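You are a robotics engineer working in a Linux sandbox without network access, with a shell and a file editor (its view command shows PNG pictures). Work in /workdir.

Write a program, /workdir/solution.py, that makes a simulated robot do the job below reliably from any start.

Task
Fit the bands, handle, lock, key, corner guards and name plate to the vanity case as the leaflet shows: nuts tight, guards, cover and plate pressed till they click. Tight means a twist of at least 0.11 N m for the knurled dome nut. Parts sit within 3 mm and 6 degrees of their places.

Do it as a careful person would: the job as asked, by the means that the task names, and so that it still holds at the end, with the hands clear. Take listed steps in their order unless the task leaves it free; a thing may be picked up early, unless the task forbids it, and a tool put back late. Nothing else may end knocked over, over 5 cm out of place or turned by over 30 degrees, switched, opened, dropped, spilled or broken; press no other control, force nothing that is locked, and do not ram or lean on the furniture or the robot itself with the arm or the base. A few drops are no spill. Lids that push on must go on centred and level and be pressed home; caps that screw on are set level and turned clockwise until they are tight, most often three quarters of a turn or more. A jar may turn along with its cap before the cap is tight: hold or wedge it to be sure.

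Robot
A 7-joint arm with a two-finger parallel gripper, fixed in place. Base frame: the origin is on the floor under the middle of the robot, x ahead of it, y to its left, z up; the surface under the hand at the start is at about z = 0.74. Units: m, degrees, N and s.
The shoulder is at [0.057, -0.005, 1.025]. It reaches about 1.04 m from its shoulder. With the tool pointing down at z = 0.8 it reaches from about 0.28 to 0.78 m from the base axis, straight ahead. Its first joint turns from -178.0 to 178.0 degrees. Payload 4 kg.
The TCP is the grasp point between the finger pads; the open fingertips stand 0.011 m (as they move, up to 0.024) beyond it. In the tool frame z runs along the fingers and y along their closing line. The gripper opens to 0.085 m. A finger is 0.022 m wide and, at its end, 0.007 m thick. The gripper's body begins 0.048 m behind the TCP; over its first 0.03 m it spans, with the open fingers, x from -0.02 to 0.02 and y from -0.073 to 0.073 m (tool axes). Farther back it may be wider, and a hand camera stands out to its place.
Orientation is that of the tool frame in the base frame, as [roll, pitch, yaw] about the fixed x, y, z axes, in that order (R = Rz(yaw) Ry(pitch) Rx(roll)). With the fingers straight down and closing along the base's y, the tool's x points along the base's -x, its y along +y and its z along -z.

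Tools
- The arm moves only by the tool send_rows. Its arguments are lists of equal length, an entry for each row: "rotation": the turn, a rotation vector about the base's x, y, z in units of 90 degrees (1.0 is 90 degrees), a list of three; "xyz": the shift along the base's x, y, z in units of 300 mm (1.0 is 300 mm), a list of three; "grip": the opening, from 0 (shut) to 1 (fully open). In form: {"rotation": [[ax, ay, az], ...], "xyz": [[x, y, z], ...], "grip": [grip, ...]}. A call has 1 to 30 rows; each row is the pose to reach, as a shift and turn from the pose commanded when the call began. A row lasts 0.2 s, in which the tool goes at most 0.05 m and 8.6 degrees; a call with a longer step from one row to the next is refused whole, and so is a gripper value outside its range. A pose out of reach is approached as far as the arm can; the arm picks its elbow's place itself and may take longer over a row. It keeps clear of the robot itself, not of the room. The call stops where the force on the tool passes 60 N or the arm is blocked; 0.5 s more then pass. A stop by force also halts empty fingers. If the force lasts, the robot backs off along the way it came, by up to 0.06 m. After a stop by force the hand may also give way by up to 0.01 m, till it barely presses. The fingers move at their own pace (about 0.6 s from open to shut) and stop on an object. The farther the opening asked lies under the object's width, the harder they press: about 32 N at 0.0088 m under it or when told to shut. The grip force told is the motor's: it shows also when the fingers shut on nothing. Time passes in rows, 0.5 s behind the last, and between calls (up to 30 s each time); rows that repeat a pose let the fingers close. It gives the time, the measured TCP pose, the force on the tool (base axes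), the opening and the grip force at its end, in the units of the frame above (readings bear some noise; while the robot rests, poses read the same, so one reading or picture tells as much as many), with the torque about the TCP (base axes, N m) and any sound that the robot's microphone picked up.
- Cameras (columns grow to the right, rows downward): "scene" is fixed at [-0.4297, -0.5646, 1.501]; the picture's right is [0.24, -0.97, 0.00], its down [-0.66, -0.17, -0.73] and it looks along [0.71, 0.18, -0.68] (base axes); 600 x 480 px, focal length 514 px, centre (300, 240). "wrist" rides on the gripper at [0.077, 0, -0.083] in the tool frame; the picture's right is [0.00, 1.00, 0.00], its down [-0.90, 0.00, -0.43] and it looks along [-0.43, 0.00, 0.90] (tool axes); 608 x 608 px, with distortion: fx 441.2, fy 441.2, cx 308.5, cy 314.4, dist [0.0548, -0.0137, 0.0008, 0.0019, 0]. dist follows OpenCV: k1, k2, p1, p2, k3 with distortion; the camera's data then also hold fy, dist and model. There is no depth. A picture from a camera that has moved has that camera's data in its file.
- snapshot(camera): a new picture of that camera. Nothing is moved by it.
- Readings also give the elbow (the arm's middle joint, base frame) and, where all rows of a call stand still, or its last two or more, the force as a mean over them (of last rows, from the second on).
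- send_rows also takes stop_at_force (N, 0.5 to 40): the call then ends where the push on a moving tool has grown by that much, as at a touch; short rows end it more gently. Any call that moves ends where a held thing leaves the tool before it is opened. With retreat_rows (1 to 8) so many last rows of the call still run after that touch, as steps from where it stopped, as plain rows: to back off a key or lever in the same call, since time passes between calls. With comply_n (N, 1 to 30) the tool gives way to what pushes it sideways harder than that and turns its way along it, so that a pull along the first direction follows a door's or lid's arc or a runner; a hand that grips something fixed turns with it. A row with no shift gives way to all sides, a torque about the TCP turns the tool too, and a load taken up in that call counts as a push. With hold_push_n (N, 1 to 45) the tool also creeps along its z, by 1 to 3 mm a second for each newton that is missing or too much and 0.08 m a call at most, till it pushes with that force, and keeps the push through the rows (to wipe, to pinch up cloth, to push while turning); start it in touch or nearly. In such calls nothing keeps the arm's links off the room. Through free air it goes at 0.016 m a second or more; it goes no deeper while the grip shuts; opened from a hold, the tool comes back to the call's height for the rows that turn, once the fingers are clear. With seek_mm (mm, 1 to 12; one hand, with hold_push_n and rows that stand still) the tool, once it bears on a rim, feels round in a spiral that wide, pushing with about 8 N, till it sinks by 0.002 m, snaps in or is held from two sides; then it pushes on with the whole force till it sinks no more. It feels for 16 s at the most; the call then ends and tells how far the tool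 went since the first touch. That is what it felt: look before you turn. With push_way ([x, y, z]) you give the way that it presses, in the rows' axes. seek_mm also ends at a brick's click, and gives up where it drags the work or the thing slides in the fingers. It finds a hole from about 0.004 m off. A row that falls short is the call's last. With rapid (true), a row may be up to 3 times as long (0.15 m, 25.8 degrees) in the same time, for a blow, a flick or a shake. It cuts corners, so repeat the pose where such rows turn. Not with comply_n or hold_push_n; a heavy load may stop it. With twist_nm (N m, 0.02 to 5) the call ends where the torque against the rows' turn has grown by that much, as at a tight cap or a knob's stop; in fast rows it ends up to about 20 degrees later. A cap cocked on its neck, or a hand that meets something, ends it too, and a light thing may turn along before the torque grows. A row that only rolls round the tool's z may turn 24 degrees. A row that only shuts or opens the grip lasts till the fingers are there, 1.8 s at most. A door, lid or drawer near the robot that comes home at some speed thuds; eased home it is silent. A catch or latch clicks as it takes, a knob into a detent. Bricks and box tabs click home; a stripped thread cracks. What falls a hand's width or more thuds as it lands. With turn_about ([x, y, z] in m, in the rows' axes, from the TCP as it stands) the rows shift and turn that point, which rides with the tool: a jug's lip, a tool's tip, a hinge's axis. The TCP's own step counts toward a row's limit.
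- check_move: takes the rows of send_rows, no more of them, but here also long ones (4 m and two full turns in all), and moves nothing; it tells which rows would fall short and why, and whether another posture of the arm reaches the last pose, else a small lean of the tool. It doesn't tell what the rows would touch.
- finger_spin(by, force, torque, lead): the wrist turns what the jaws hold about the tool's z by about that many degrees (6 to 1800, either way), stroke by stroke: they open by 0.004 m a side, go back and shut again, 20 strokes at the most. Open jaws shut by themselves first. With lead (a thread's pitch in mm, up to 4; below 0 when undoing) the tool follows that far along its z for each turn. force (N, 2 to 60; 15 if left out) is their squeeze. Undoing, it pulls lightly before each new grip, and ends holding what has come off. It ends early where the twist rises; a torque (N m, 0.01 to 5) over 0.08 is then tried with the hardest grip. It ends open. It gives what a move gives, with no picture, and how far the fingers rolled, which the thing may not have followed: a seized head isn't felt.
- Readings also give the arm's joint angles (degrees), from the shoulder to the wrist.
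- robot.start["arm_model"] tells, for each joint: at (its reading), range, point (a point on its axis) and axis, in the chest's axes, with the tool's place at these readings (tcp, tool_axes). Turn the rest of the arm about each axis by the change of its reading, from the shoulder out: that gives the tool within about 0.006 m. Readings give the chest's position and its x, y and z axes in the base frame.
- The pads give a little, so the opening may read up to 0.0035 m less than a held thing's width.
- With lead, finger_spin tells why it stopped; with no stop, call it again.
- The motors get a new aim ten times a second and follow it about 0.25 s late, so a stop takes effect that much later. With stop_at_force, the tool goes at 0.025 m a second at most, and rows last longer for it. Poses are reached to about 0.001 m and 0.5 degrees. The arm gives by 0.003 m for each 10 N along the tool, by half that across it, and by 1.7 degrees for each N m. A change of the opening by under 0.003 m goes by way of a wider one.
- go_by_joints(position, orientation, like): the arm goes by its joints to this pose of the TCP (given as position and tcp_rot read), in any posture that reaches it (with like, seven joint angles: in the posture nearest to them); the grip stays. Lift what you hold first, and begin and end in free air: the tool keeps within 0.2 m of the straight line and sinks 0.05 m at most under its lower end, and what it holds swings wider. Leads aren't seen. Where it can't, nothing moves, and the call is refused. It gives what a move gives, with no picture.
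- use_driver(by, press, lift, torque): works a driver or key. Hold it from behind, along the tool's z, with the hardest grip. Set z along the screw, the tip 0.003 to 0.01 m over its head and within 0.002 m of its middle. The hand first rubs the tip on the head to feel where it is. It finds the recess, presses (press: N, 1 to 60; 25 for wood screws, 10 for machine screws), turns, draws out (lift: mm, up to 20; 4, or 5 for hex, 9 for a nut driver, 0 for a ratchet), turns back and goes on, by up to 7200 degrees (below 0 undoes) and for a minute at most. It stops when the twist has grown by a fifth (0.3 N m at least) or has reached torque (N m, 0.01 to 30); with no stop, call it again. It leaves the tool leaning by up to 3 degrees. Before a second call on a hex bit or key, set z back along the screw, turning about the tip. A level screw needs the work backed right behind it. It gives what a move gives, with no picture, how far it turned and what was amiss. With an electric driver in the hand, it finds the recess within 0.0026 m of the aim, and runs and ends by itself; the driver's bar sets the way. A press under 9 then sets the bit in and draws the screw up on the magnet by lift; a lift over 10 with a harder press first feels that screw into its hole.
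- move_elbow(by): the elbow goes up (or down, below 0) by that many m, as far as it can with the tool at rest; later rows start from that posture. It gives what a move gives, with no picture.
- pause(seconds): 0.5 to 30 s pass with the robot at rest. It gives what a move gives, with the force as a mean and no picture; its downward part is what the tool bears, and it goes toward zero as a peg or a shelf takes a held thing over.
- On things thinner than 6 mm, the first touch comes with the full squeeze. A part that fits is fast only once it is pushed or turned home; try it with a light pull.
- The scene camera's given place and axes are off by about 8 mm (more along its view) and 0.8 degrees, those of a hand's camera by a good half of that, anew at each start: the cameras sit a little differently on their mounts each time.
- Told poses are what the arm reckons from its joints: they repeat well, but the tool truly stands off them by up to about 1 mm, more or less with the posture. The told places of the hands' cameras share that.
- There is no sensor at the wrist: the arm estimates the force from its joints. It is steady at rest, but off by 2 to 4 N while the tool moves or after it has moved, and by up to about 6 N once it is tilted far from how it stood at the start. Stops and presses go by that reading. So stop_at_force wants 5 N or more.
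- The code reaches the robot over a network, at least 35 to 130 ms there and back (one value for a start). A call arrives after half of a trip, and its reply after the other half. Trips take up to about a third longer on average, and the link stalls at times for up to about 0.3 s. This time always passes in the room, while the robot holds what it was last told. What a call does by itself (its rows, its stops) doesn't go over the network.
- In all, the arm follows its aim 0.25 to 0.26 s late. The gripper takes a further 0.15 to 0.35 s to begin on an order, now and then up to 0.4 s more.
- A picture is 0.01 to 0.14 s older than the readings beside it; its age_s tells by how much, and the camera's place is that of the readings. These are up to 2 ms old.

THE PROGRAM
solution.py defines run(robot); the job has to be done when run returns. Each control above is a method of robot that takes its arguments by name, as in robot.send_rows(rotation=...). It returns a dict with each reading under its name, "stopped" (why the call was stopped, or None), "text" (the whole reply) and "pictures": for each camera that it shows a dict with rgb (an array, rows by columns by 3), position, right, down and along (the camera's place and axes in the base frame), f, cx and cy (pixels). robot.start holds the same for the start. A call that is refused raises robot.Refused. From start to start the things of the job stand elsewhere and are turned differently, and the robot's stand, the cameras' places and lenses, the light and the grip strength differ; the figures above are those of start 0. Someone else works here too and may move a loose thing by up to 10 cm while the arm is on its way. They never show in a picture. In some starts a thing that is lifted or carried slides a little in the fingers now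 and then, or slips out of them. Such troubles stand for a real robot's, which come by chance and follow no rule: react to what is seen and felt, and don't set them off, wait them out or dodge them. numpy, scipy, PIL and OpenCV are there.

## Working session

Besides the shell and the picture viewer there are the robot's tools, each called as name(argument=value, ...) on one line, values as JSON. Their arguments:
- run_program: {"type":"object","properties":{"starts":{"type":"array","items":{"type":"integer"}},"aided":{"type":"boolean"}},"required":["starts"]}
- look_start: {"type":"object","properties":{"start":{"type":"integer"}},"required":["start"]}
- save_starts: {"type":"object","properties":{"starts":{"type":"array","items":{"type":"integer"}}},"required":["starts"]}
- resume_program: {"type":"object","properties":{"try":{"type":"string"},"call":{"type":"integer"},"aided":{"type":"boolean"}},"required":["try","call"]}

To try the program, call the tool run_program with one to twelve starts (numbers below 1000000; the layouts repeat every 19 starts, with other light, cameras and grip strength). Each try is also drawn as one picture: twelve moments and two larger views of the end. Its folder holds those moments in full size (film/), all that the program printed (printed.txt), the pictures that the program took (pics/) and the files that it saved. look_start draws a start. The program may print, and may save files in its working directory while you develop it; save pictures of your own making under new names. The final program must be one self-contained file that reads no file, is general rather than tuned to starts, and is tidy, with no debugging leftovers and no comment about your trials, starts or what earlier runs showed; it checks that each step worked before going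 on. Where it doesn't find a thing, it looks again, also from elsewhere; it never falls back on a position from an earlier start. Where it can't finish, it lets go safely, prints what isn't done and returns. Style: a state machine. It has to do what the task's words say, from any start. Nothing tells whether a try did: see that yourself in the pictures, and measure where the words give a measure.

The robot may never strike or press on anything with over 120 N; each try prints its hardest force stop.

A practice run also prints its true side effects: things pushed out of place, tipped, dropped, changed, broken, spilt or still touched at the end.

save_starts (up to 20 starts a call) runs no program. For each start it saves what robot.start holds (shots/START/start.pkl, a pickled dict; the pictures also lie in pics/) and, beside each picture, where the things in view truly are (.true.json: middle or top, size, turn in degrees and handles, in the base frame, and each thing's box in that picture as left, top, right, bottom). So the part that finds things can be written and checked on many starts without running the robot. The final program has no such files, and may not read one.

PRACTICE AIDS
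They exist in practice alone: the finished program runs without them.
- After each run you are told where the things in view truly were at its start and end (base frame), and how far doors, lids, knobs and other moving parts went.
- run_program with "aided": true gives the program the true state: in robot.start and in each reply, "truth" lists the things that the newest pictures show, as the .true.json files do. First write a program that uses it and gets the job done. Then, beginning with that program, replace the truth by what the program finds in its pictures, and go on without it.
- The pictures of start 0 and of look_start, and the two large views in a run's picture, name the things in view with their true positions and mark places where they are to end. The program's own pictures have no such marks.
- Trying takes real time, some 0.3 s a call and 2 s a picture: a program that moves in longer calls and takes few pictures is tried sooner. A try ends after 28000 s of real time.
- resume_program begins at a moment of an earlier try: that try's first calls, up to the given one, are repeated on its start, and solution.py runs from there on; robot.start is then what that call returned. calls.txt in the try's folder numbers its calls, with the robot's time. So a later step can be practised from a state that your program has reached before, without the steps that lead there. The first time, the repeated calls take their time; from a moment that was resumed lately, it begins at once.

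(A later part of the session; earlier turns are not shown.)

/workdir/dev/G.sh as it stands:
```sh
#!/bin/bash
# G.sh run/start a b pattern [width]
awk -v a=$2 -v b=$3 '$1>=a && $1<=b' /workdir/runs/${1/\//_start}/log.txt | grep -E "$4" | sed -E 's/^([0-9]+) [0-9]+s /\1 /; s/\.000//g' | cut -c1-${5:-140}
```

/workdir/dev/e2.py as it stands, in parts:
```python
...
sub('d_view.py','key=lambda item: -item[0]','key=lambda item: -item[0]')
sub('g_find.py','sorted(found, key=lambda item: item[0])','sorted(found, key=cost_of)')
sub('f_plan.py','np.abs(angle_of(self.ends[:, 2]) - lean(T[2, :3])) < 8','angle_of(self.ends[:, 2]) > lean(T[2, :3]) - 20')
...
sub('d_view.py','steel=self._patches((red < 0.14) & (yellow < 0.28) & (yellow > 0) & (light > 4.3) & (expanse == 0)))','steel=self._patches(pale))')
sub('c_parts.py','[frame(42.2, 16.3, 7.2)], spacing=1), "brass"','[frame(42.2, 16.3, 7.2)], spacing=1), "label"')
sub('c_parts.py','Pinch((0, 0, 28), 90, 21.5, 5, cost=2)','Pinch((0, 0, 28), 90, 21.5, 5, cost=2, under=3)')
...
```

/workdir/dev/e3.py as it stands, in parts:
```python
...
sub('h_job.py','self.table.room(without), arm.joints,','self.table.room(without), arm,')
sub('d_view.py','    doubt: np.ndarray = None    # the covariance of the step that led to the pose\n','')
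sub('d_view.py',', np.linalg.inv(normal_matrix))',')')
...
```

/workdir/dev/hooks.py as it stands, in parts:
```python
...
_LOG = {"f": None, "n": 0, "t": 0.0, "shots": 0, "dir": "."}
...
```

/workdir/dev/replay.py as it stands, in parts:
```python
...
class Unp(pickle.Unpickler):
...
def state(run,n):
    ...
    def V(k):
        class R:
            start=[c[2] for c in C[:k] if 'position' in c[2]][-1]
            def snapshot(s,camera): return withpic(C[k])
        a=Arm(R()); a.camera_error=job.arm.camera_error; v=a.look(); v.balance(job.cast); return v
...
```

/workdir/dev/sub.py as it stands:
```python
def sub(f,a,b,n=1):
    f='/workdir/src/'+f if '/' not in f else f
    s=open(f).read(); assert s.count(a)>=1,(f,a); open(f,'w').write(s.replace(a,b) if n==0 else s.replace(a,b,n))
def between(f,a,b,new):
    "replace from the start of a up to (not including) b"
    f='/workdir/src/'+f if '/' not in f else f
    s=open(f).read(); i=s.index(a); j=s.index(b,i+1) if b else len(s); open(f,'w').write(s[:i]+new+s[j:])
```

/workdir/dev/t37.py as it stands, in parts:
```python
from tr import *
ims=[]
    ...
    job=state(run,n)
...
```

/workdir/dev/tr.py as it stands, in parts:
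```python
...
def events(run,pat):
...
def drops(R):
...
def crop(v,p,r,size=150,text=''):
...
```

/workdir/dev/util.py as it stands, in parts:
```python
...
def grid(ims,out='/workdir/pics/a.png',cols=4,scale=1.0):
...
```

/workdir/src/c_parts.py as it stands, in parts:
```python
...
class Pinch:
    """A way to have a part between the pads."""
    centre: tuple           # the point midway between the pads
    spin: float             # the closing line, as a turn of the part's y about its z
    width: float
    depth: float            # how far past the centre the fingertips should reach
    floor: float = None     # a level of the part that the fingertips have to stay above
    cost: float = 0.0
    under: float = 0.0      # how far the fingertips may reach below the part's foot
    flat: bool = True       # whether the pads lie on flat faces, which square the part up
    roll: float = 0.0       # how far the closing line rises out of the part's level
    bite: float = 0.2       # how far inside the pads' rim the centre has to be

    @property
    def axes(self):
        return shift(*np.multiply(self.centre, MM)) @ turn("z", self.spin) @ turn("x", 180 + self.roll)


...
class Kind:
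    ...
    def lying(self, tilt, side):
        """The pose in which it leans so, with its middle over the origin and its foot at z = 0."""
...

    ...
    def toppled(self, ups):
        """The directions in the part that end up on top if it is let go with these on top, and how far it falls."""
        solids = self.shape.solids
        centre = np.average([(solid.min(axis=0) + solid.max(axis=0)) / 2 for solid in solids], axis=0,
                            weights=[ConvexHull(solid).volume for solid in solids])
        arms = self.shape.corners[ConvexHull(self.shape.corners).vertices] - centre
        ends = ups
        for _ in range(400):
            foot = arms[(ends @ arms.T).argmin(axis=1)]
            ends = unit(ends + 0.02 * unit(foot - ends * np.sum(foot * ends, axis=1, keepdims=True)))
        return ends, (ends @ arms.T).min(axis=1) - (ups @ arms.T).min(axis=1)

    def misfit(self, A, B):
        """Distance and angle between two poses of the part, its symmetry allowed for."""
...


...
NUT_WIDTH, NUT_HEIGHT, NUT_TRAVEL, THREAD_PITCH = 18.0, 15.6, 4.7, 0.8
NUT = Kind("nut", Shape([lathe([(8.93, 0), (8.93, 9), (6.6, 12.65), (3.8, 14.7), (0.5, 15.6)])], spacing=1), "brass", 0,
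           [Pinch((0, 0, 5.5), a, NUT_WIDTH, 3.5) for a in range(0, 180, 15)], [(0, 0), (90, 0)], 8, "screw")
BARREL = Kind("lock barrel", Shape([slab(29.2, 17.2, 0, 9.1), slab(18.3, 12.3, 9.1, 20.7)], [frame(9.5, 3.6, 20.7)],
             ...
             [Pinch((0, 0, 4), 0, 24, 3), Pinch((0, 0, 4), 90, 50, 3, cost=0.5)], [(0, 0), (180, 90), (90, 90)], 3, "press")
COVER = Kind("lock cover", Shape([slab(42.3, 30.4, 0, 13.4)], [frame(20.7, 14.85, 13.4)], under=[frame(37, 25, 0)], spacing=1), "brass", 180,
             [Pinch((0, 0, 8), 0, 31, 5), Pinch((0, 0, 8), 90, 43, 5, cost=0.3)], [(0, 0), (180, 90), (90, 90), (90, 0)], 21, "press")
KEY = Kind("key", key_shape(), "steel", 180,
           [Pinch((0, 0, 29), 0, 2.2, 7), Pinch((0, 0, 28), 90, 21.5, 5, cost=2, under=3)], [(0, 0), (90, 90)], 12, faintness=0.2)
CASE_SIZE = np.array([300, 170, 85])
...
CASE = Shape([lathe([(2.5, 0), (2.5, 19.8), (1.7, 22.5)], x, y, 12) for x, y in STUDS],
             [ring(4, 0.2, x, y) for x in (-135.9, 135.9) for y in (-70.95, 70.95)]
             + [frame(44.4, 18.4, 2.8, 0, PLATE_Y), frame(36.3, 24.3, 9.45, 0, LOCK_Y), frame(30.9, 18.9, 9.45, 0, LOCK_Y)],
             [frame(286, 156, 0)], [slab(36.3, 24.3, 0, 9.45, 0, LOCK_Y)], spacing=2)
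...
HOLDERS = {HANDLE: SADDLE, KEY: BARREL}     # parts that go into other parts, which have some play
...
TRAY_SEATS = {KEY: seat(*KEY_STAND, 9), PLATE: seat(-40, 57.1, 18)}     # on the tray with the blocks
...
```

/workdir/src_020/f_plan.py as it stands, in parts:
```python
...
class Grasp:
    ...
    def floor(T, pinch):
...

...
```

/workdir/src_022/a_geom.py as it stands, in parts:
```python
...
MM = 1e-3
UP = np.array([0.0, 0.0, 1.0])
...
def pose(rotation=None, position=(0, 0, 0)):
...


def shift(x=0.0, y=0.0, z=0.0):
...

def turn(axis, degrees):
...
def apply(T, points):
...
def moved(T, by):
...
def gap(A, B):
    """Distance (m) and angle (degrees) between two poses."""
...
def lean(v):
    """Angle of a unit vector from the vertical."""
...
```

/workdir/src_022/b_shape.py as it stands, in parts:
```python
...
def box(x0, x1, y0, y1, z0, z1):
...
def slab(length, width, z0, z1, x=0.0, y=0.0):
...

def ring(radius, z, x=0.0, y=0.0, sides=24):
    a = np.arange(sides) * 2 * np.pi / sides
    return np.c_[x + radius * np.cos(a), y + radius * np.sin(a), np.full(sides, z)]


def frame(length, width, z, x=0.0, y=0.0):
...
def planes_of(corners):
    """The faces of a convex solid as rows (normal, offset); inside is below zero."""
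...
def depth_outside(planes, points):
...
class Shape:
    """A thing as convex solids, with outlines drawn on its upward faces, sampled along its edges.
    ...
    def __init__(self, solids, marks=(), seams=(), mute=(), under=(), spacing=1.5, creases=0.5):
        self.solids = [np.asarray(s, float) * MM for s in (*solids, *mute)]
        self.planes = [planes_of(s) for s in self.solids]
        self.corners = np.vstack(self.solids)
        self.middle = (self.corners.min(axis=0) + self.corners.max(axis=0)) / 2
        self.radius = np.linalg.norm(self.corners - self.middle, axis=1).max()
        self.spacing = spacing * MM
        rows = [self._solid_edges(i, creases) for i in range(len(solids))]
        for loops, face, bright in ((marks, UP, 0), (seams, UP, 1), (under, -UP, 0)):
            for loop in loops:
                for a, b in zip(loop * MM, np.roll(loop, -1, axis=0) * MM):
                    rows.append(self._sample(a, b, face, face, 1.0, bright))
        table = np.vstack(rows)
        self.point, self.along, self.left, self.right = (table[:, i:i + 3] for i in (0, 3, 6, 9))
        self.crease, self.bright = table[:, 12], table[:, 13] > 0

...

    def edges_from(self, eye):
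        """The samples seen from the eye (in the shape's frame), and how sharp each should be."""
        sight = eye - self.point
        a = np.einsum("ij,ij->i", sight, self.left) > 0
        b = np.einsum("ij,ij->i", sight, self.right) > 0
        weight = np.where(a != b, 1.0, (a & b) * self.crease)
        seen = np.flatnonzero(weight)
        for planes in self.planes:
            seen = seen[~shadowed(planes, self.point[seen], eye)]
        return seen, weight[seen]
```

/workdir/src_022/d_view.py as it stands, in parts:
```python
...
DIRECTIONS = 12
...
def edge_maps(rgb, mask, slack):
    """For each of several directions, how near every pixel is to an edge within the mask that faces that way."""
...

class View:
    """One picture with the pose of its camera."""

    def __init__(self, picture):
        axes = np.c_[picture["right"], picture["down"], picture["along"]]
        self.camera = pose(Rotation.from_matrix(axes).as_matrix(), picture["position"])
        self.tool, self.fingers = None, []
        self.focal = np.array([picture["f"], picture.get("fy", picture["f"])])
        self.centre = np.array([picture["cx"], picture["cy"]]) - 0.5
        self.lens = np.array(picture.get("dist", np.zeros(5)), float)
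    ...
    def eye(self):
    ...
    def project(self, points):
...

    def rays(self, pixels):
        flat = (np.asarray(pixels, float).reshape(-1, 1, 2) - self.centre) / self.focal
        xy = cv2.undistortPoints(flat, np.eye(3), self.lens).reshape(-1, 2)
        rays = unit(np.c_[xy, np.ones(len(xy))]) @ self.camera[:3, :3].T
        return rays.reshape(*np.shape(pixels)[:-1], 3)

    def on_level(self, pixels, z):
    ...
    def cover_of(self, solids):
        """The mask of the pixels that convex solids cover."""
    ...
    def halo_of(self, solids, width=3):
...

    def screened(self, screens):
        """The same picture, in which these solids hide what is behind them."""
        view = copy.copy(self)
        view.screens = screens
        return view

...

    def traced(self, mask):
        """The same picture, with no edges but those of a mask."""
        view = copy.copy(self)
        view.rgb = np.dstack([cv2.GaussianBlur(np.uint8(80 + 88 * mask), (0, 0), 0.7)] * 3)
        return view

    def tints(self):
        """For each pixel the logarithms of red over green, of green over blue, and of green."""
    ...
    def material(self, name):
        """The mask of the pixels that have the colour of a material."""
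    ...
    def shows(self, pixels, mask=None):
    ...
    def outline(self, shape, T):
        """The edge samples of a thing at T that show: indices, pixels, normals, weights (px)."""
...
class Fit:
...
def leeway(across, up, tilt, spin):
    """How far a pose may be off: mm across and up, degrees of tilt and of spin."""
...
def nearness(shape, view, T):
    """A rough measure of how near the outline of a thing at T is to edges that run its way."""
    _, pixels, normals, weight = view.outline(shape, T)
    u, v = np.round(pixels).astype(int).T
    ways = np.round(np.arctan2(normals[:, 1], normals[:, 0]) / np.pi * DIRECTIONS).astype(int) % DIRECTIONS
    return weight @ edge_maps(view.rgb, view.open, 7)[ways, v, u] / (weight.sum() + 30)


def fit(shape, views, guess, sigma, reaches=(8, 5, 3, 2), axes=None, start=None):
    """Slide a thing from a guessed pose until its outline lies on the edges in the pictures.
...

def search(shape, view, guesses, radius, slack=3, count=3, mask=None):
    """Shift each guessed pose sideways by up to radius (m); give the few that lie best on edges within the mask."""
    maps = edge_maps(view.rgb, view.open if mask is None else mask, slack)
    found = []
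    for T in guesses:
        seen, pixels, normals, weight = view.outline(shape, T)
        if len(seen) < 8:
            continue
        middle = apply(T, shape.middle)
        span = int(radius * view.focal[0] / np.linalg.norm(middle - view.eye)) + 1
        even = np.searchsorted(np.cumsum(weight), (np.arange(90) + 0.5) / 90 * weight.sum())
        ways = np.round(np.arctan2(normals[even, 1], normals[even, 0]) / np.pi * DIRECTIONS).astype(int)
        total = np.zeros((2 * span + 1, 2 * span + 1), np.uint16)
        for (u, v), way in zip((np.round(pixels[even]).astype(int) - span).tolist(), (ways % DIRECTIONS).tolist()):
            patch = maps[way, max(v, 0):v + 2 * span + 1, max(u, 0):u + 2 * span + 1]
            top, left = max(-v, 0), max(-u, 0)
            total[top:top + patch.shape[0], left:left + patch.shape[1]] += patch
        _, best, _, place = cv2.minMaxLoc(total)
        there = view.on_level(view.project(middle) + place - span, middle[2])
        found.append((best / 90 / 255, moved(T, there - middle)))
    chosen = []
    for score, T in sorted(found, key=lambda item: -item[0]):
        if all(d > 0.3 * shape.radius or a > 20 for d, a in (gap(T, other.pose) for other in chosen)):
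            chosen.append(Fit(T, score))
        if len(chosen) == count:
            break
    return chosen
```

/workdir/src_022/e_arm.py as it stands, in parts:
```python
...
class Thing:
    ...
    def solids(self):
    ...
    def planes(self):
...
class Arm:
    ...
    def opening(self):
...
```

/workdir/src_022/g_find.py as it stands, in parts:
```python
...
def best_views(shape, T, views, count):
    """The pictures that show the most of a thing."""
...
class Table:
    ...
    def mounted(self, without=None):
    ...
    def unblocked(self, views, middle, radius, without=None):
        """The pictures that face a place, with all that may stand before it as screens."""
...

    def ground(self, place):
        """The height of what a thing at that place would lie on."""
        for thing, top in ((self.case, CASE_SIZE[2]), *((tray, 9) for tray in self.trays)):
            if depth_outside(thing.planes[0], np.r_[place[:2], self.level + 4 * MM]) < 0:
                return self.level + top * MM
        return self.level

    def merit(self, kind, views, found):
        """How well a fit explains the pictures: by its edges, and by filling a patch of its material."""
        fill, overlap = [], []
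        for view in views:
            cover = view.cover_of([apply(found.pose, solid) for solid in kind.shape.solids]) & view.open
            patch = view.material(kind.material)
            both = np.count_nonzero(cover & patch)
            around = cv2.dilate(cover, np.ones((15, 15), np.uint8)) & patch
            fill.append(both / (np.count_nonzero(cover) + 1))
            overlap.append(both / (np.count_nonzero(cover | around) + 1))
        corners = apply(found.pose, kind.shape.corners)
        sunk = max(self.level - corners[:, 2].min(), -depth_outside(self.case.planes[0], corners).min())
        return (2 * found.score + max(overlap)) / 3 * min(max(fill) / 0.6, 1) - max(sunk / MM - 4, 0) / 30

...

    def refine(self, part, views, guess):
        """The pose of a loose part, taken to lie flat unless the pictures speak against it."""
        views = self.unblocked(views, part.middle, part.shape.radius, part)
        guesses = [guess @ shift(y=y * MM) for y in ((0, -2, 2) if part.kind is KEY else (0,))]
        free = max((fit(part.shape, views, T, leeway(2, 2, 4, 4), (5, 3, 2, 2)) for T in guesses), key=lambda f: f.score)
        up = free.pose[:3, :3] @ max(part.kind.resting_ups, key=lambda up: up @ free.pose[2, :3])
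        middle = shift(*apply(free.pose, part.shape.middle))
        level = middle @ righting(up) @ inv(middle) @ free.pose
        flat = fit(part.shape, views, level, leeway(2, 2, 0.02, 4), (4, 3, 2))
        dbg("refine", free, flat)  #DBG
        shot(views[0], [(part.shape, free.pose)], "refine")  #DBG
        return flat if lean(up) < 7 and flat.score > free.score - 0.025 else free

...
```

```bash
cd /workdir
cat > /tmp/e.py <<'E'
from sub import *
sub('b_shape.py','def ring(radius','''def walls(length, width, inner_length, inner_width, z0, z1):
    """Four boxes round an oblong opening."""
    x, y, inner_x, inner_y = np.array([length, width, inner_length, inner_width]) / 2
    return [solid for s in (1, -1) for solid in (box(-x, x, s * inner_y, s * y, z0, z1),
                                                 box(s * inner_x, s * x, -inner_y, inner_y, z0, z1))]


def ring(radius''')
sub('b_shape.py','''        self.spacing = spacing * MM
''','''        self.cores = np.array([(solid.min(axis=0) + solid.max(axis=0)) / 2 for solid in self.solids])
        self.volumes = np.array([ConvexHull(solid).volume for solid in self.solids])
        self.spacing = spacing * MM
''')
sub('b_shape.py','''    def edges_from(self''','''    def inner_points(self, count):
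        chance = np.random.default_rng(0)
        picks = chance.choice(len(self.solids), count, p=self.volumes / self.volumes.sum())
        return np.array([0.2 * self.cores[k] + 0.8 * chance.choice(self.solids[k], 2).mean(axis=0) for k in picks])

    def edges_from(self''')
between('c_parts.py','        solids = self.shape.solids\n','        arms = self','''        centre = np.average(self.shape.cores, axis=0, weights=self.shape.volumes)
''')
sub('c_parts.py','Shape([slab(42.3, 30.4, 0, 13.4)], [frame(20.7, 14.85, 13.4)], under=[frame(37, 25, 0)], spacing=1)','Shape(walls(42.3, 30.4, 37, 25, 0, 10.4) + walls(42.3, 30.4, 20.7, 14.85, 10.4, 13.4), spacing=1)')
sub('c_parts.py','(0.5, 15.6)])], spacing=1), "brass", 0,','(2, 15.6)])], under=[ring(2.6, 0)], spacing=1), "brass", 0,')
sub('c_parts.py','[(0, 0), (90, 0)], 8, "screw")','[(0, 0), (90, 0), (180, 0)], 8, "screw")')
sub('c_parts.py','''    @property
    def resting_ups''','''    def attitudes(self):
        """Poses with the part's middle at the origin, in which it is turned every way that can be told apart."""
        lengthwise = turn("z", 90 * np.ptp(self.shape.corners, axis=0)[:2].argmax()) @ shift(*-self.shape.middle)
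        step, steepest = min(20, 0.42 / self.shape.radius), 50 if self.shape.radius > 0.035 else 80
        for pitch in range(-75 * (self.symmetry == 360), steepest if self.symmetry else 1, 15):
            spins = np.arange(0, 360 if pitch or self.symmetry == 360 else 180, step / np.cos(np.radians(pitch)))
            for spin, roll in itertools.product(spins, np.arange(0, 360, 22.5)):
                yield turn("z", spin) @ turn("y", pitch) @ turn("x", roll) @ lengthwise

    @property
    def resting_ups''')
between('d_view.py','def search(shape','','''def votes(maps, pixels, layers, size):
    """For each shift of the pixels by up to size, the sum over them of their layers of the maps."""
    total = np.zeros(size[::-1], np.uint16)
    for (u, v), layer in zip(np.round(pixels).astype(int).tolist(), layers.tolist()):
        patch = maps[layer, max(v, 0):max(v + size[1], 0), max(u, 0):max(u + size[0], 0)]
        top, left = max(-v, 0), max(-u, 0)
        total[top:top + patch.shape[0], left:left + patch.shape[1]] += patch
    return total


def stencil(shape, view, T, count):
    """So many pixels spread evenly along the outline of a thing at T, and the ways that it faces there."""
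    _, pixels, normals, weight = view.outline(shape, T)
    even = np.searchsorted(np.cumsum(weight), (np.arange(count * (len(weight) > 7)) + 0.5) / count * weight.sum())
    return pixels[even], ways_of(normals[even])


def distinct(shape, fits, count):
    """The best few of the fits that differ from each other."""
    chosen = []
    for found in sorted(fits, key=lambda f: -f.score):
        if len(chosen) < count and all(distance > 0.3 * shape.radius or angle > 20
                                       for distance, angle in (gap(found.pose, other.pose) for other in chosen)):
            chosen.append(found)
    return chosen


def search(shape, view, guesses, radius, slack=3, count=3, mask=None):
    """Shift each guessed pose sideways by up to radius (m); give the few that lie best on edges within the mask."""
    maps = edge_maps(view.rgb, view.open if mask is None else mask, slack)
    fits = []
    for T in guesses:
        pixels, ways = stencil(shape, view, T, 90)
        middle = apply(T, shape.middle)
        span = int(radius * view.scale(middle)) + 1
        _, best, _, place = cv2.minMaxLoc(votes(maps, pixels - span, ways, (2 * span + 1,) * 2))
        if best:
            fits.append(Fit(moved(T, view.on_level(view.project(middle) + place - span, middle[2]) - middle), best))
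    return distinct(shape, fits, count)


def hunt(shape, views, patches, attitudes, places, floors, count):
    """Try a thing in each attitude with its middle at each place; give the few poses that all pictures agree on best.

    Its outline should lie on edges, its inside on the patches of its colour, and its foot not under a place's floor.
    """
    boards, inner = [], shape.inner_points(20)
    for view, patch in zip(views, patches):
        slack = 2 * round(max(0.0015, shape.radius / 30) * view.scale(places.mean(axis=0))) + 1
        maps = np.vstack([edge_maps(view.rgb, view.open, slack), [cv2.blur(255 * patch, (slack, slack))]])
        cells = np.round(view.project(places) / 2).astype(int)
        corner, size = cells.min(axis=0), np.ptp(cells, axis=0) + 1
        boards.append((view.screened([], np.ones_like(view.open)), maps[:, ::2, ::2].copy(), corner, tuple(size),
                       (cells - corner) @ (1, size[0])))
    fits, middle, heights = [], places.mean(axis=0), np.float32(places[:, 2] - floors)
    for attitude in attitudes:
        T, total = moved(attitude, middle), 0
        for view, maps, corner, size, cells in boards:
            pixels, ways = stencil(shape, view, T, 60)
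            pixels = np.vstack([pixels, view.project(apply(T, inner))]) - view.project(middle)
            total = total + votes(maps, pixels / 2 + corner, np.r_[ways, [DIRECTIONS] * len(inner)], size).take(cells)
        total *= heights > -apply(attitude, shape.corners)[:, 2].min() - 0.12 * shape.radius
        fits.append(Fit(moved(attitude, places[total.argmax()]), float(total.max())))
    return distinct(shape, fits, count)


''')
sub('d_view.py','''    ways = np.round(np.arctan2(normals[:, 1], normals[:, 0]) / np.pi * DIRECTIONS).astype(int) % DIRECTIONS
    return weight @ edge_maps(view.rgb, view.open, 7)[ways, v, u]''','''    return weight @ edge_maps(view.rgb, view.open, 7)[ways_of(normals), v, u]''')
sub('d_view.py','''class View:
''','''def ways_of(normals):
    """Which of the edge maps goes with each normal."""
    return np.round(np.arctan2(normals[:, 1], normals[:, 0]) / np.pi * DIRECTIONS).astype(int) % DIRECTIONS


class View:
''')
between('d_view.py','    def screened(self','    def traced','''    def screened(self, screens, mask=None):
        """The same picture, in which these solids hide what is behind them and only the mask counts."""
        view = copy.copy(self)
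        view.screens, view.open = screens, self.open if mask is None else mask
        return view

    def among_fingers(self, screens):
        """The same picture, for a thing in the hand."""
        return self.screened(screens + [planes_of(corners) for corners in self.fingers], self.whole)

    def without_edges_of(self, things):
        """The same picture, in which the outlines of these things do not count."""
        mask = self.open.copy()
        for thing in things:
            seen = self.outline(thing.shape, thing.pose)[0]
            ends = thing.shape.point[seen, None] + [[-0.5], [0.5]] * thing.shape.along[seen, None]
            cv2.polylines(mask, np.round(self.project(apply(thing.pose, ends))).astype(np.int32), False, 0, 3)
        return self.screened(self.screens, mask)

''')
sub('d_view.py','''    def rays(self''','''    def scale(self, place):
        """Pixels to the metre at a place."""
        return self.focal[0] / np.linalg.norm(place - self.eye)

    def rays(self''')
between('g_find.py','    def merit(self','    def refine(self','''    def overlap(self, kind, T, without):
        """How deep (mm) a part at T would be in the table or in other things."""
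        corners, cores = apply(T, kind.shape.corners), apply(T, kind.shape.cores)
        depths = [self.level - corners[:, 2].min()]
        depths += [-depth_outside(thing.planes[0], corners).min() for thing in (self.case, *self.fixtures)]
        for part, thing in zip(self.loose + self.fitted, self.loose + self.mounted()):
            if part is not without and part.kind is not HOLDERS.get(kind):
                depths += [0.02 for planes in thing.planes if depth_outside(planes, cores).min() < -0.5 * MM]
        return max(depths) / MM

    def merit(self, kind, views, found):
        """How well a fit explains the pictures: by its edges, and by filling a patch of its material."""
        fill, overlap = [], []
        for view in views:
            cover = view.cover_of([apply(found.pose, solid) for solid in kind.shape.solids]) & view.open
            patch = view.material(kind.material)
            both = np.count_nonzero(cover & patch)
            around = cv2.dilate(cover, np.ones((15, 15), np.uint8)) & patch
            fill.append(both / (np.count_nonzero(cover) + 1))
            overlap.append(both / (np.count_nonzero(cover | around) + 1))
        return (2 * found.score + max(overlap)) / 3 * min(max(fill) / 0.6, 1)

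    def best_fit(self, kind, views, starts, without, expected):
        """The best of the fits from these poses. For a part that is expected there, its edges alone will do."""
        fits = [fit(kind.shape, views, T, leeway(6, 6, 6, 8), (10, 8, 5, 3, 2)) for T in starts]
        longest = max([found.score * found.length for found in fits] + [1])
        for found in fits:
            by_edges = found.score + kind.faintness - 0.2 if expected else 0
            unusual = lean(found.pose[:3, 2]) > kind.rests[0][0] + 35
            found.raw = found.score  #DBG
            found.score = (max(self.merit(kind, views, found), by_edges) - 0.02 * unusual
                           - 0.25 * (1 - found.score * found.length / longest)
                           - max(self.overlap(kind, found.pose, without) - 4, 0) / 30)
        self.last_fits = fits  #DBG
        return max(fits, key=lambda f: f.score, default=Fit(np.eye(4)))

    def alike(self, kind, place, radius, without):
        """The known parts near a place that are of the same material as a kind."""
        return [thing for part, thing in zip(self.loose + self.fitted, self.loose + self.mounted())
                if part.kind.material == kind.material and part is not without
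                and np.linalg.norm(thing.middle - place) < radius + thing.shape.radius]

    def match(self, kind, views, place, radius, without=None, hint=None, lead=None):
        """The best fit of a kind of part that lies as the hint has it, or at rest within the radius of a place."""
        views = self.unblocked(views, place, kind.shape.radius + radius, without)
        foot = shift(*place[:2], self.ground(place))
        views = best_views(kind.shape, foot @ kind.lying(0, 0) if hint is None else hint, views, 3)
        if not views:
            return Fit(foot)
        lead = lead or views[0]
        step = min(15, round(0.3 / kind.shape.radius))
        slack = 2 * round(0.0016 * lead.scale(place)) + 1
        alike = self.alike(kind, place, radius + kind.shape.radius, without)
        unexplained = lead.open & ~lead.halo_of([solid for thing in alike for solid in thing.solids]) if alike else None
        starts = [] if hint is None else [hint]
        for rests, count in ((kind.rests[:1], 2), (kind.rests[1:], 3)):
            guesses = [foot @ turn("z", a) @ kind.lying(tilt, side) for tilt, side in rests
                       for a in range(0, 360 if tilt % 180 else int(kind.symmetry) or 1, step)]
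            starts += [start.pose for start in search(kind.shape, lead, guesses, radius, slack, count, unexplained)]
        return self.best_fit(kind, views, starts, without, hint is not None)

    def ransack(self, kind, views, place, radius, without=None):
        """The best fit of a kind of part within the radius of a place, however it lies and whatever it lies on."""
        shape = kind.shape
        views = self.unblocked(views, place, shape.radius + radius, without)
        views = sorted(views, key=lambda view: -view.scale(place) * view.shows(view.project(place)))[:3]
        step = max(0.0014, shape.radius / 40)
        columns = np.dstack(np.meshgrid(*[np.arange(-radius, radius, step)] * 2, 0.0)).reshape(-1, 3)
        columns = columns[np.linalg.norm(columns, axis=1) < radius] + place * (1, 1, 0)
        places = (columns + np.arange(self.level, self.level + 0.15, 2 * step)[:, None, None] * UP).reshape(-1, 3)
        room, grounds = self.room(without), self.ground(places)
        rise = places[:, 2] - grounds
        reach = np.sort(np.ptp(shape.corners, axis=0))[1] / 2 + 0.012
        propped = cKDTree(room.points).query(places, distance_upper_bound=shape.radius + 0.003)[0] < 1
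        keep = (rise > 0) & ((rise < reach) | propped)
        known = [*room.things, Thing(CASE, self.case.pose)]
        bare = [view.without_edges_of(known) for view in views]
        loose = [solid for part in self.loose if part is not without for solid in part.solids]
        patches = [view.material(kind.material) & ~view.halo_of(loose) & (kind is not KEY) for view in views]
        floors = np.full(keep.sum(), self.level)
        starts = hunt(shape, bare, patches, kind.attitudes(), places[keep], floors, 16) if views else []
        return self.best_fit(kind, bare if kind is KEY else views, [start.pose for start in starts], without, kind is KEY)

''')
between('g_find.py','    def ground(self','    def overlap','''    def ground(self, places):
        """The heights of what things at these places would lie on."""
        feet, height = places * (1, 1, 0) + (self.level + 4 * MM) * UP, 0
        for thing, top in ((self.case, CASE_SIZE[2]), *((tray, 9) for tray in self.trays)):
            height = np.maximum(height, top * (depth_outside(thing.planes[0], feet) < 0))
        return self.level + height * MM

''')
E
./py /tmp/e.py; cat > dev/t38.py <<'E'
"ransack on the three pictures after each drop"
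from tr import *
import time
ims=[]
for run,n,kind,t,end,at in sorted(drops(sys.argv[1]),key=lambda d:d[2].name):
    if not any(w in kind.name or w=='%s:%d'%(run[9:],n) for w in sys.argv[2:]): continue
    job=state(run,[k for k,_ in events(run,'== SEARCH') if k>=n][0]); table=job.table; lib._LOG['print']=False
    vs=[job.V(k) for k in job.shots if k>n][:3] if 0 else [job.V(k) for k in [k for k in job.shots if k>n][:3]]
    p=job.last_seen; p=np.r_[p[:2],table.ground(p)+0.01]; t0=time.time()
    f=table.ransack(kind,vs,p,0.065); m=apply(f.pose,kind.shape.middle)
    others=[g.score for g in table.last_fits if kind.misfit(g.pose,f.pose)[1]>25 or kind.misfit(g.pose,f.pose)[0]>0.01]
    print('%s:%d'%(run[9:],n),kind.name[-6:],'s%.2f e%.2f alt%.2f'%(f.score,f.raw,max(others,default=0)),'tilt %d'%lean(f.pose[:3,2]),t and '/%d err %d'%(t['tilt'],np.linalg.norm(m-t['centre'])/MM),'%ds'%(time.time()-t0),flush=True)
    v=max(vs,key=lambda v:v.outline(kind.shape,f.pose)[3].sum()); w=copy.copy(v); w.rgb=v.rgb.copy()
    for u,q in np.round(v.outline(kind.shape,f.pose)[1][::2]).astype(int): w.rgb[q,u]=(0,255,255)
    ims.append(crop(w,m,kind.shape.radius+0.012,150,'%s:%d %.2f'%(run[9:],n,f.score)))
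grid(ims,cols=10,scale=1)
E
./py dev/t38.py 022 barrel key plate
```

```text
1:669 key s0.75 e0.77 alt0.73 tilt 72 /73 err 0 5s
13:810 key s0.65 e0.71 alt0.61 tilt 87 /5 err 18 4s
18:761 key s0.58 e0.60 alt0.55 tilt 76 /73 err 0 3s
3:692 key s0.83 e0.83 alt0.25 tilt 90 /90 err 1 4s
5:887 key s0.77 e0.78 alt0.51 tilt 2 /5 err 1 4s
9:626 key s0.57 e0.59 alt0.36 tilt 97 /1 err 99 4s
1:406 barrel s0.80 e0.81 alt0.53 tilt 0 /0 err 46 4s
1:439 barrel s0.69 e0.75 alt0.47 tilt 100 /102 err 0 4s
13:380 barrel s0.78 e0.76 alt0.57 tilt 15 /16 err 0 4s
18:310 barrel s0.20 e0.44 alt0.20 tilt 14 /56 err 3 4s
3:311 barrel s0.62 e0.63 alt0.45 tilt 14 /17 err 1 4s
5:335 barrel s0.77 e0.78 alt0.65 tilt 4 /0 err 0 4s
9:401 barrel s0.72 e0.75 alt0.46 tilt 0 None 4s
9:423 barrel s-0.17 e0.56 alt-0.32 tilt 6 /0 err 179 5s
1:512  plate s0.90 e0.87 alt0.67 tilt 2 None 5s
13:563  plate s0.92 e0.91 alt0.74 tilt 0 None 5s
13:588  plate s0.93 e0.91 alt0.73 tilt 0 None 5s
18:443  plate s0.74 e0.67 alt0.71 tilt 160 None 6s
18:535  plate s0.46 e0.35 alt0.45 tilt 118 None 5s
3:444  plate s0.72 e0.64 alt0.70 tilt 3 None 5s
5:609  plate s0.88 e0.83 alt0.68 tilt 2 None 5s
5:726  plate s0.90 e0.88 alt0.72 tilt 0 None 5s
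9:473  plate s0.94 e0.93 alt0.71 tilt 0 /0 err 1 4s
9:496  plate s0.94 e0.94 alt0.73 tilt 1 None 4s
```

View /workdir/pics/a.png

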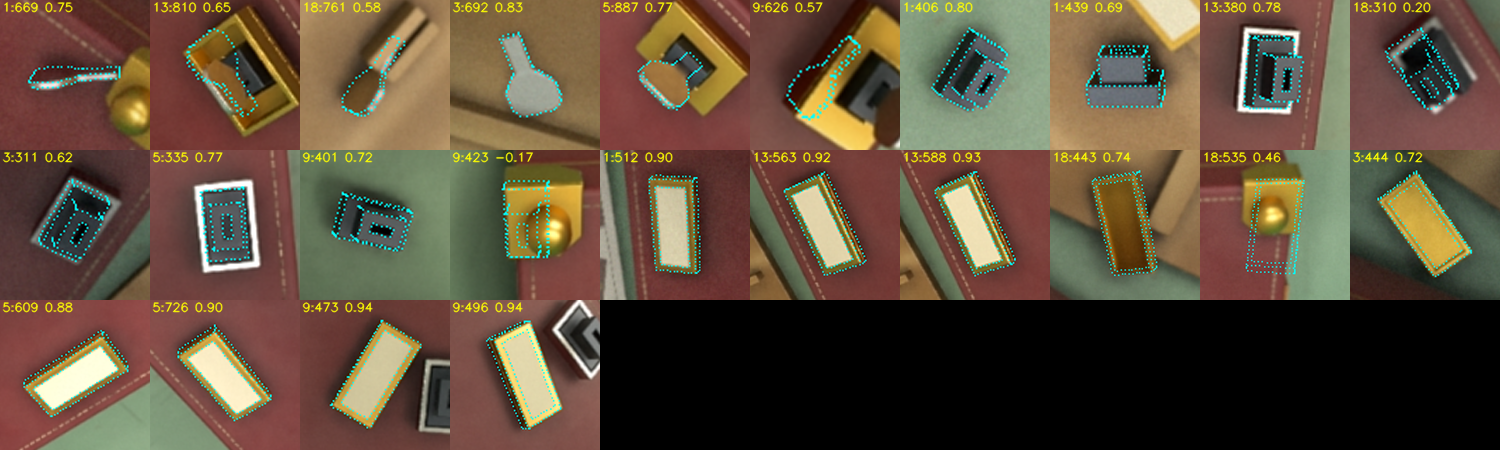

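```bash
cd /workdir && cat > dev/t39.py <<'E'
from tr import *
for a in sys.argv[1:]:
    run,n=a.split(':'); run='022_start'+run if len(run)<3 else run; n=[k for k,_ in events(run,'== PLAN name') if k>=int(n)][0]; job=state(run,n); p=job.part
    for k in [k for k in job.shots if k<=n][-2:]:
        v=job.V(k); m=v.cover_of([apply(p.pose,slab(30,8,3,4)*MM)])>0; print(a,np.median(v.tints()[:,m],axis=1).round(2),end=' | ')
    print('tilt %d'%lean(p.pose[:3,2]))
E
./py dev/t39.py 18:443 18:470 18:535 3:444 3:490 3:510 $(for s in 5 6 7 8 11 13 14 15 16; do echo 021_start$s:0; done); ./py dev/t38.py 022 band bridge saddle handle nut cover
```

```text
18:443 [0.31 1.1  4.46] | 18:443 [0.3  1.07 4.78] | tilt 172
18:470 [0.3  1.05 4.8 ] | 18:470 [0.27 1.06 4.67] | tilt 171
18:535 [0.24 1.02 4.7 ] | 18:535 [0.25 0.96 5.13] | tilt 170
3:444 [0.29 1.08 4.22] | 3:444 [0.24 0.93 5.23] | tilt 10
3:490 [0.14 1.32 4.13] | 3:490 [0.31 1.26 4.35] | tilt 87
3:510 [-0.29  0.36  4.55] | 3:510 [0.13 1.3  4.26] | tilt 90
021_start5:0 [0.04 0.2  5.32] | 021_start5:0 [0.04 0.2  5.36] | tilt 0
021_start6:0 [0.05 0.21 5.35] | 021_start6:0 [0.04 0.21 5.29] | tilt 0
021_start7:0 [0.05 0.2  5.23] | 021_start7:0 [0.05 0.2  5.33] | tilt 0
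021_start8:0 [0.05 0.22 5.3 ] | 021_start8:0 [0.05 0.21 5.41] | tilt 0
021_start11:0 [0.05 0.2  5.46] | 021_start11:0 [0.05 0.21 5.4 ] | tilt 0
021_start13:0 [0.05 0.21 5.38] | 021_start13:0 [0.04 0.21 5.25] | tilt 3
021_start14:0 [0.05 0.19 5.37] | 021_start14:0 [0.03 0.21 5.25] | tilt 0
021_start15:0 [0.05 0.21 5.37] | 021_start15:0 [0.05 0.21 5.43] | tilt 0
021_start16:0 [0.05 0.23 5.32] | 021_start16:0 [0.06 0.22 5.52] | tilt 0
10:267 band s0.85 e0.92 alt0.62 tilt 179 /180 err 1 13s
4:89 band s0.80 e0.75 alt0.75 tilt 2 /0 err 0 13s
4:137 band s0.53 e0.47 alt0.46 tilt 92 /19 err 23 13s
0:606 bridge s0.89 e0.91 alt0.87 tilt 177 /180 err 0 7s
10:926 bridge s0.89 e0.85 alt0.72 tilt 4 /0 err 1 5s
10:1039 bridge s0.90 e0.86 alt0.69 tilt 0 /0 err 0 7s
12:547 bridge s0.89 e0.84 alt0.71 tilt 7 None 6s
12:600 bridge s0.87 e0.84 alt0.80 tilt 11 /12 err 0 7s
17:484 bridge s0.85 e0.84 alt0.73 tilt 1 /0 err 0 7s
2:893 bridge s0.91 e0.89 alt0.75 tilt 1 /0 err 1 6s
2:965 bridge s0.91 e0.88 alt0.75 tilt 1 /0 err 0 7s
4:599 bridge s0.91 e0.89 alt0.72 tilt 0 None 6s
4:668 bridge s0.88 e0.86 alt0.70 tilt 2 /0 err 1 7s
0:403 handle s0.02 e0.23 alt0.00 tilt 155 /93 err 190 29s
10:812 handle s0.80 e0.75 alt0.31 tilt 0 /0 err 1 29s
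12:499 handle s0.76 e0.85 alt0.36 tilt 0 /0 err 1 30s
17:436 handle s0.85 e0.81 alt0.30 tilt 0 /0 err 1 28s
2:589 handle s0.68 e0.67 alt0.36 tilt 65 /66 err 2 28s
4:437 handle s0.80 e0.78 alt0.41 tilt 90 /90 err 1 28s
1:601  cover s0.83 e0.89 alt0.53 tilt 3 None 6s
1:623  cover s0.86 e0.91 alt0.58 tilt 3 None 6s
13:669  cover s0.81 e0.81 alt0.54 tilt 12 None 6s
13:693  cover s0.81 e0.83 alt0.61 tilt 8 None 6s
18:584  cover s-0.02 e0.65 alt-0.10 tilt 58 None 2s
18:651  cover s0.78 e0.79 alt0.53 tilt 6 None 7s
3:580  cover s0.78 e0.76 alt0.63 tilt 21 None 7s
3:621  cover s0.81 e0.76 alt0.77 tilt 90 None 6s
5:818  cover s0.84 e0.87 alt0.60 tilt 0 None 6s
5:840  cover s0.84 e0.84 alt0.70 tilt 47 None 6s
9:554  cover s0.86 e0.91 alt0.62 tilt 1 None 6s
9:579  cover s0.86 e0.91 alt0.59 tilt 0 None 6s
10:1171 nut s0.73 e0.79 alt0.68 tilt 15 /4 err 1 1s
10:1227 nut s0.78 e0.85 alt0.73 tilt 83 /4 err 56 1s
12:667 nut s0.44 e0.45 alt0.41 tilt 126 /0 err 188 1s
12:690 nut s0.68 e0.67 alt0.64 tilt 88 /90 err 1 1s
17:615 nut s0.74 e0.82 alt0.72 tilt 18 /0 err 1 1s
17:663 nut s0.39 e0.41 alt0.22 tilt 103 /90 err 286 1s
2:1034 nut s0.80 e0.82 alt0.71 tilt 177 /180 err 1 1s
2:1061 nut s0.77 e0.82 alt0.75 tilt 14 /180 err 4 1s
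4:800 nut s0.75 e0.87 alt0.72 tilt 5 /3 err 1 1s
4:845 nut s0.67 e0.72 alt0.52 tilt 170 /9 err 5 1s
0:236 saddle s0.78 e0.77 alt0.71 tilt 179 /180 err 1 7s
0:356 saddle s0.81 e0.82 alt0.73 tilt 5 /6 err 1 6s
10:675 saddle s0.90 e0.88 alt0.83 tilt 1 /0 err 1 7s
12:319 saddle s0.83 e0.77 alt0.77 tilt 2 /0 err 1 7s
12:367 saddle s0.85 e0.82 alt0.77 tilt 179 /180 err 0 6s
17:262 saddle s0.18 e0.24 alt0.15 tilt 102 /10 err 21 7s
17:313 saddle s0.18 e0.31 alt0.07 tilt 142 /90 err 132 6s
2:336 saddle s0.91 e0.87 alt0.81 tilt 0 /0 err 1 6s
2:439 saddle s0.90 e0.87 alt0.82 tilt 1 /0 err 1 6s
4:328 saddle s0.91 e0.88 alt0.82 tilt 1 /0 err 1 6s
```

```bash
cd /workdir && cat > dev/t40.py <<'E'
"three search views with material masks, round the truth"
from tr import *
ims=[]
for run,n,kind,t,end,at in drops(sys.argv[1]):
    if '%s:%d'%(run[9:],n) not in sys.argv[2:]: continue
    job=state(run,[k for k,_ in events(run,'== SEARCH') if k>=n][0]); p=np.array(t['centre']) if t else job.last_seen; print(run,n,t,job.last_seen)
    for k in [k for k in job.shots if k>n][:3]:
        v=job.V(k); w=copy.copy(v); m=v.material(kind.material); w.rgb=v.rgb.copy(); w.rgb[m!=cv2.erode(m,None)]=(0,255,255)
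        ims.append(crop(w,p,kind.shape.radius+0.02,170,'%s:%d'%(run[9:],n)))
grid(ims,cols=9,scale=1)
E
./py dev/t40.py 022 17:262 4:137 18:310 | cut -c1-250
```

```text
022_start17 262 {'name': 'steel handle saddle', 'centre': [0.519, 0.224, 0.76], 'size': [0.022, 0.078, 0.008], 'yaw': -108.0, 'tilt': 10, 'foot_top_z': [0.749, 0.771]} [0.513 0.145 0.852]
022_start18 310 {'name': 'steel lock barrel', 'centre': [0.435, -0.366, 0.838], 'size': [0.03, 0.018, 0.021], 'yaw': -149.0, 'tilt': 56, 'foot_top_z': [0.824, 0.851]} [ 0.436 -0.37   0.851]
022_start4 137 {'name': 'tan leather band', 'centre': [0.714, -0.197, 0.764], 'size': [0.028, 0.17, 0.004], 'yaw': 54.0, 'tilt': 19, 'foot_top_z': [0.753, 0.775]} [ 0.68  -0.268  0.895]
```

View /workdir/pics/a.png

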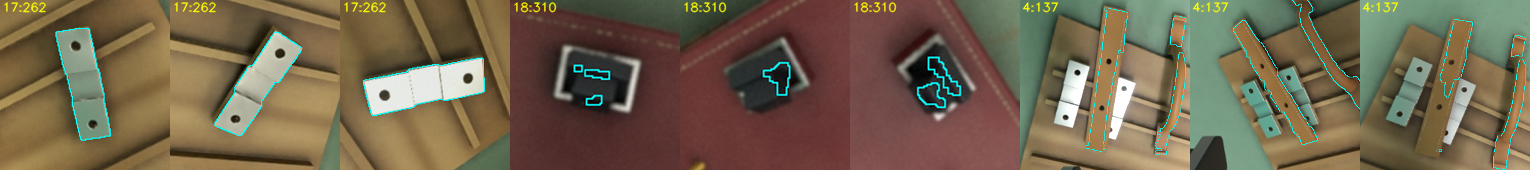

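```bash
cd /workdir && cat > dev/t39.py <<'E'
from tr import *
for run in sorted(glob.glob('runs/02[12]_start*')):
    run=run[5:]; ev=events(run,'== PLAN lock barrel')
    if not ev: continue
    n=ev[0][0]; job=state(run,n); p=job.part; out=[]
    for k in [k for k in job.shots if k<=n][-2:]:
        v=job.V(k); m=cv2.erode(v.cover_of(p.solids),np.ones((7,7)))>0; out.append(v.tints()[:,m])
    print(run[2:3],run[9:],np.percentile(np.hstack(out),(10,50,90),axis=1).T.round(2).tolist())
job=state('022_start18',312); v=job.V([k for k in job.shots if k>310][1]); u,w=v.project(np.array([0.435, -0.366, 0.838])).astype(int); print(np.percentile(v.tints()[:,w-10:w+10,u-10:u+10].reshape(3,-1),(10,50,90),axis=1).T.round(2).tolist())
E
./py dev/t39.py | sed -E 's/([0-9]\.[0-9]{2})[0-9]+/\1/g'
```

```text
1 11 [[-0.14, -0.07, -0.04], [-0.01, 0.02, 0.1], [3.82, 4.29, 4.56]]
1 13 [[-0.17, -0.06, -0.04], [-0.02, -0.01, 0.12], [3.61, 4.29, 4.6]]
1 14 [[-0.36, -0.13, -0.07], [-0.02, 0.02, 0.21], [3.12, 3.52, 4.16]]
1 15 [[-0.15, -0.07, -0.05], [-0.02, 0.02, 0.13], [3.83, 4.19, 4.46]]
1 16 [[-0.22, -0.13, -0.05], [-0.02, 0.04, 0.15], [3.7, 4.1, 4.73]]
1 5 [[-0.2, -0.05, -0.04], [-0.05, -0.02, 0.15], [3.76, 4.48, 4.72]]
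1 6 [[-0.08, -0.05, 0.0], [-0.02, -0.01, 0.1], [3.54, 4.21, 4.6]]
1 7 [[-0.09, -0.05, 0.11], [-0.03, 0.0, 0.22], [3.59, 4.12, 4.48]]
1 8 [[-0.05, -0.03, 0.19], [-0.02, -0.0, 0.37], [3.36, 4.4, 4.66]]
2 1 [[-0.19, -0.07, -0.05], [-0.03, 0.0, 0.1], [3.83, 4.26, 4.42]]
2 13 [[-0.18, -0.08, -0.04], [-0.02, 0.0, 0.12], [3.84, 4.25, 4.59]]
2 18 [[-0.16, -0.07, -0.04], [-0.01, 0.02, 0.14], [3.39, 4.03, 4.5]]
2 3 [[-0.07, -0.05, 0.14], [-0.01, 0.0, 0.31], [3.33, 4.35, 4.58]]
2 5 [[-0.11, -0.06, -0.04], [-0.04, -0.02, 0.03], [3.92, 4.25, 4.69]]
2 9 [[-0.19, -0.08, -0.03], [-0.03, -0.0, 0.14], [3.35, 4.06, 4.71]]
[[-0.1, -0.08, -0.03], [0.02, 0.05, 0.06], [3.6, 3.92, 4.0]]
```

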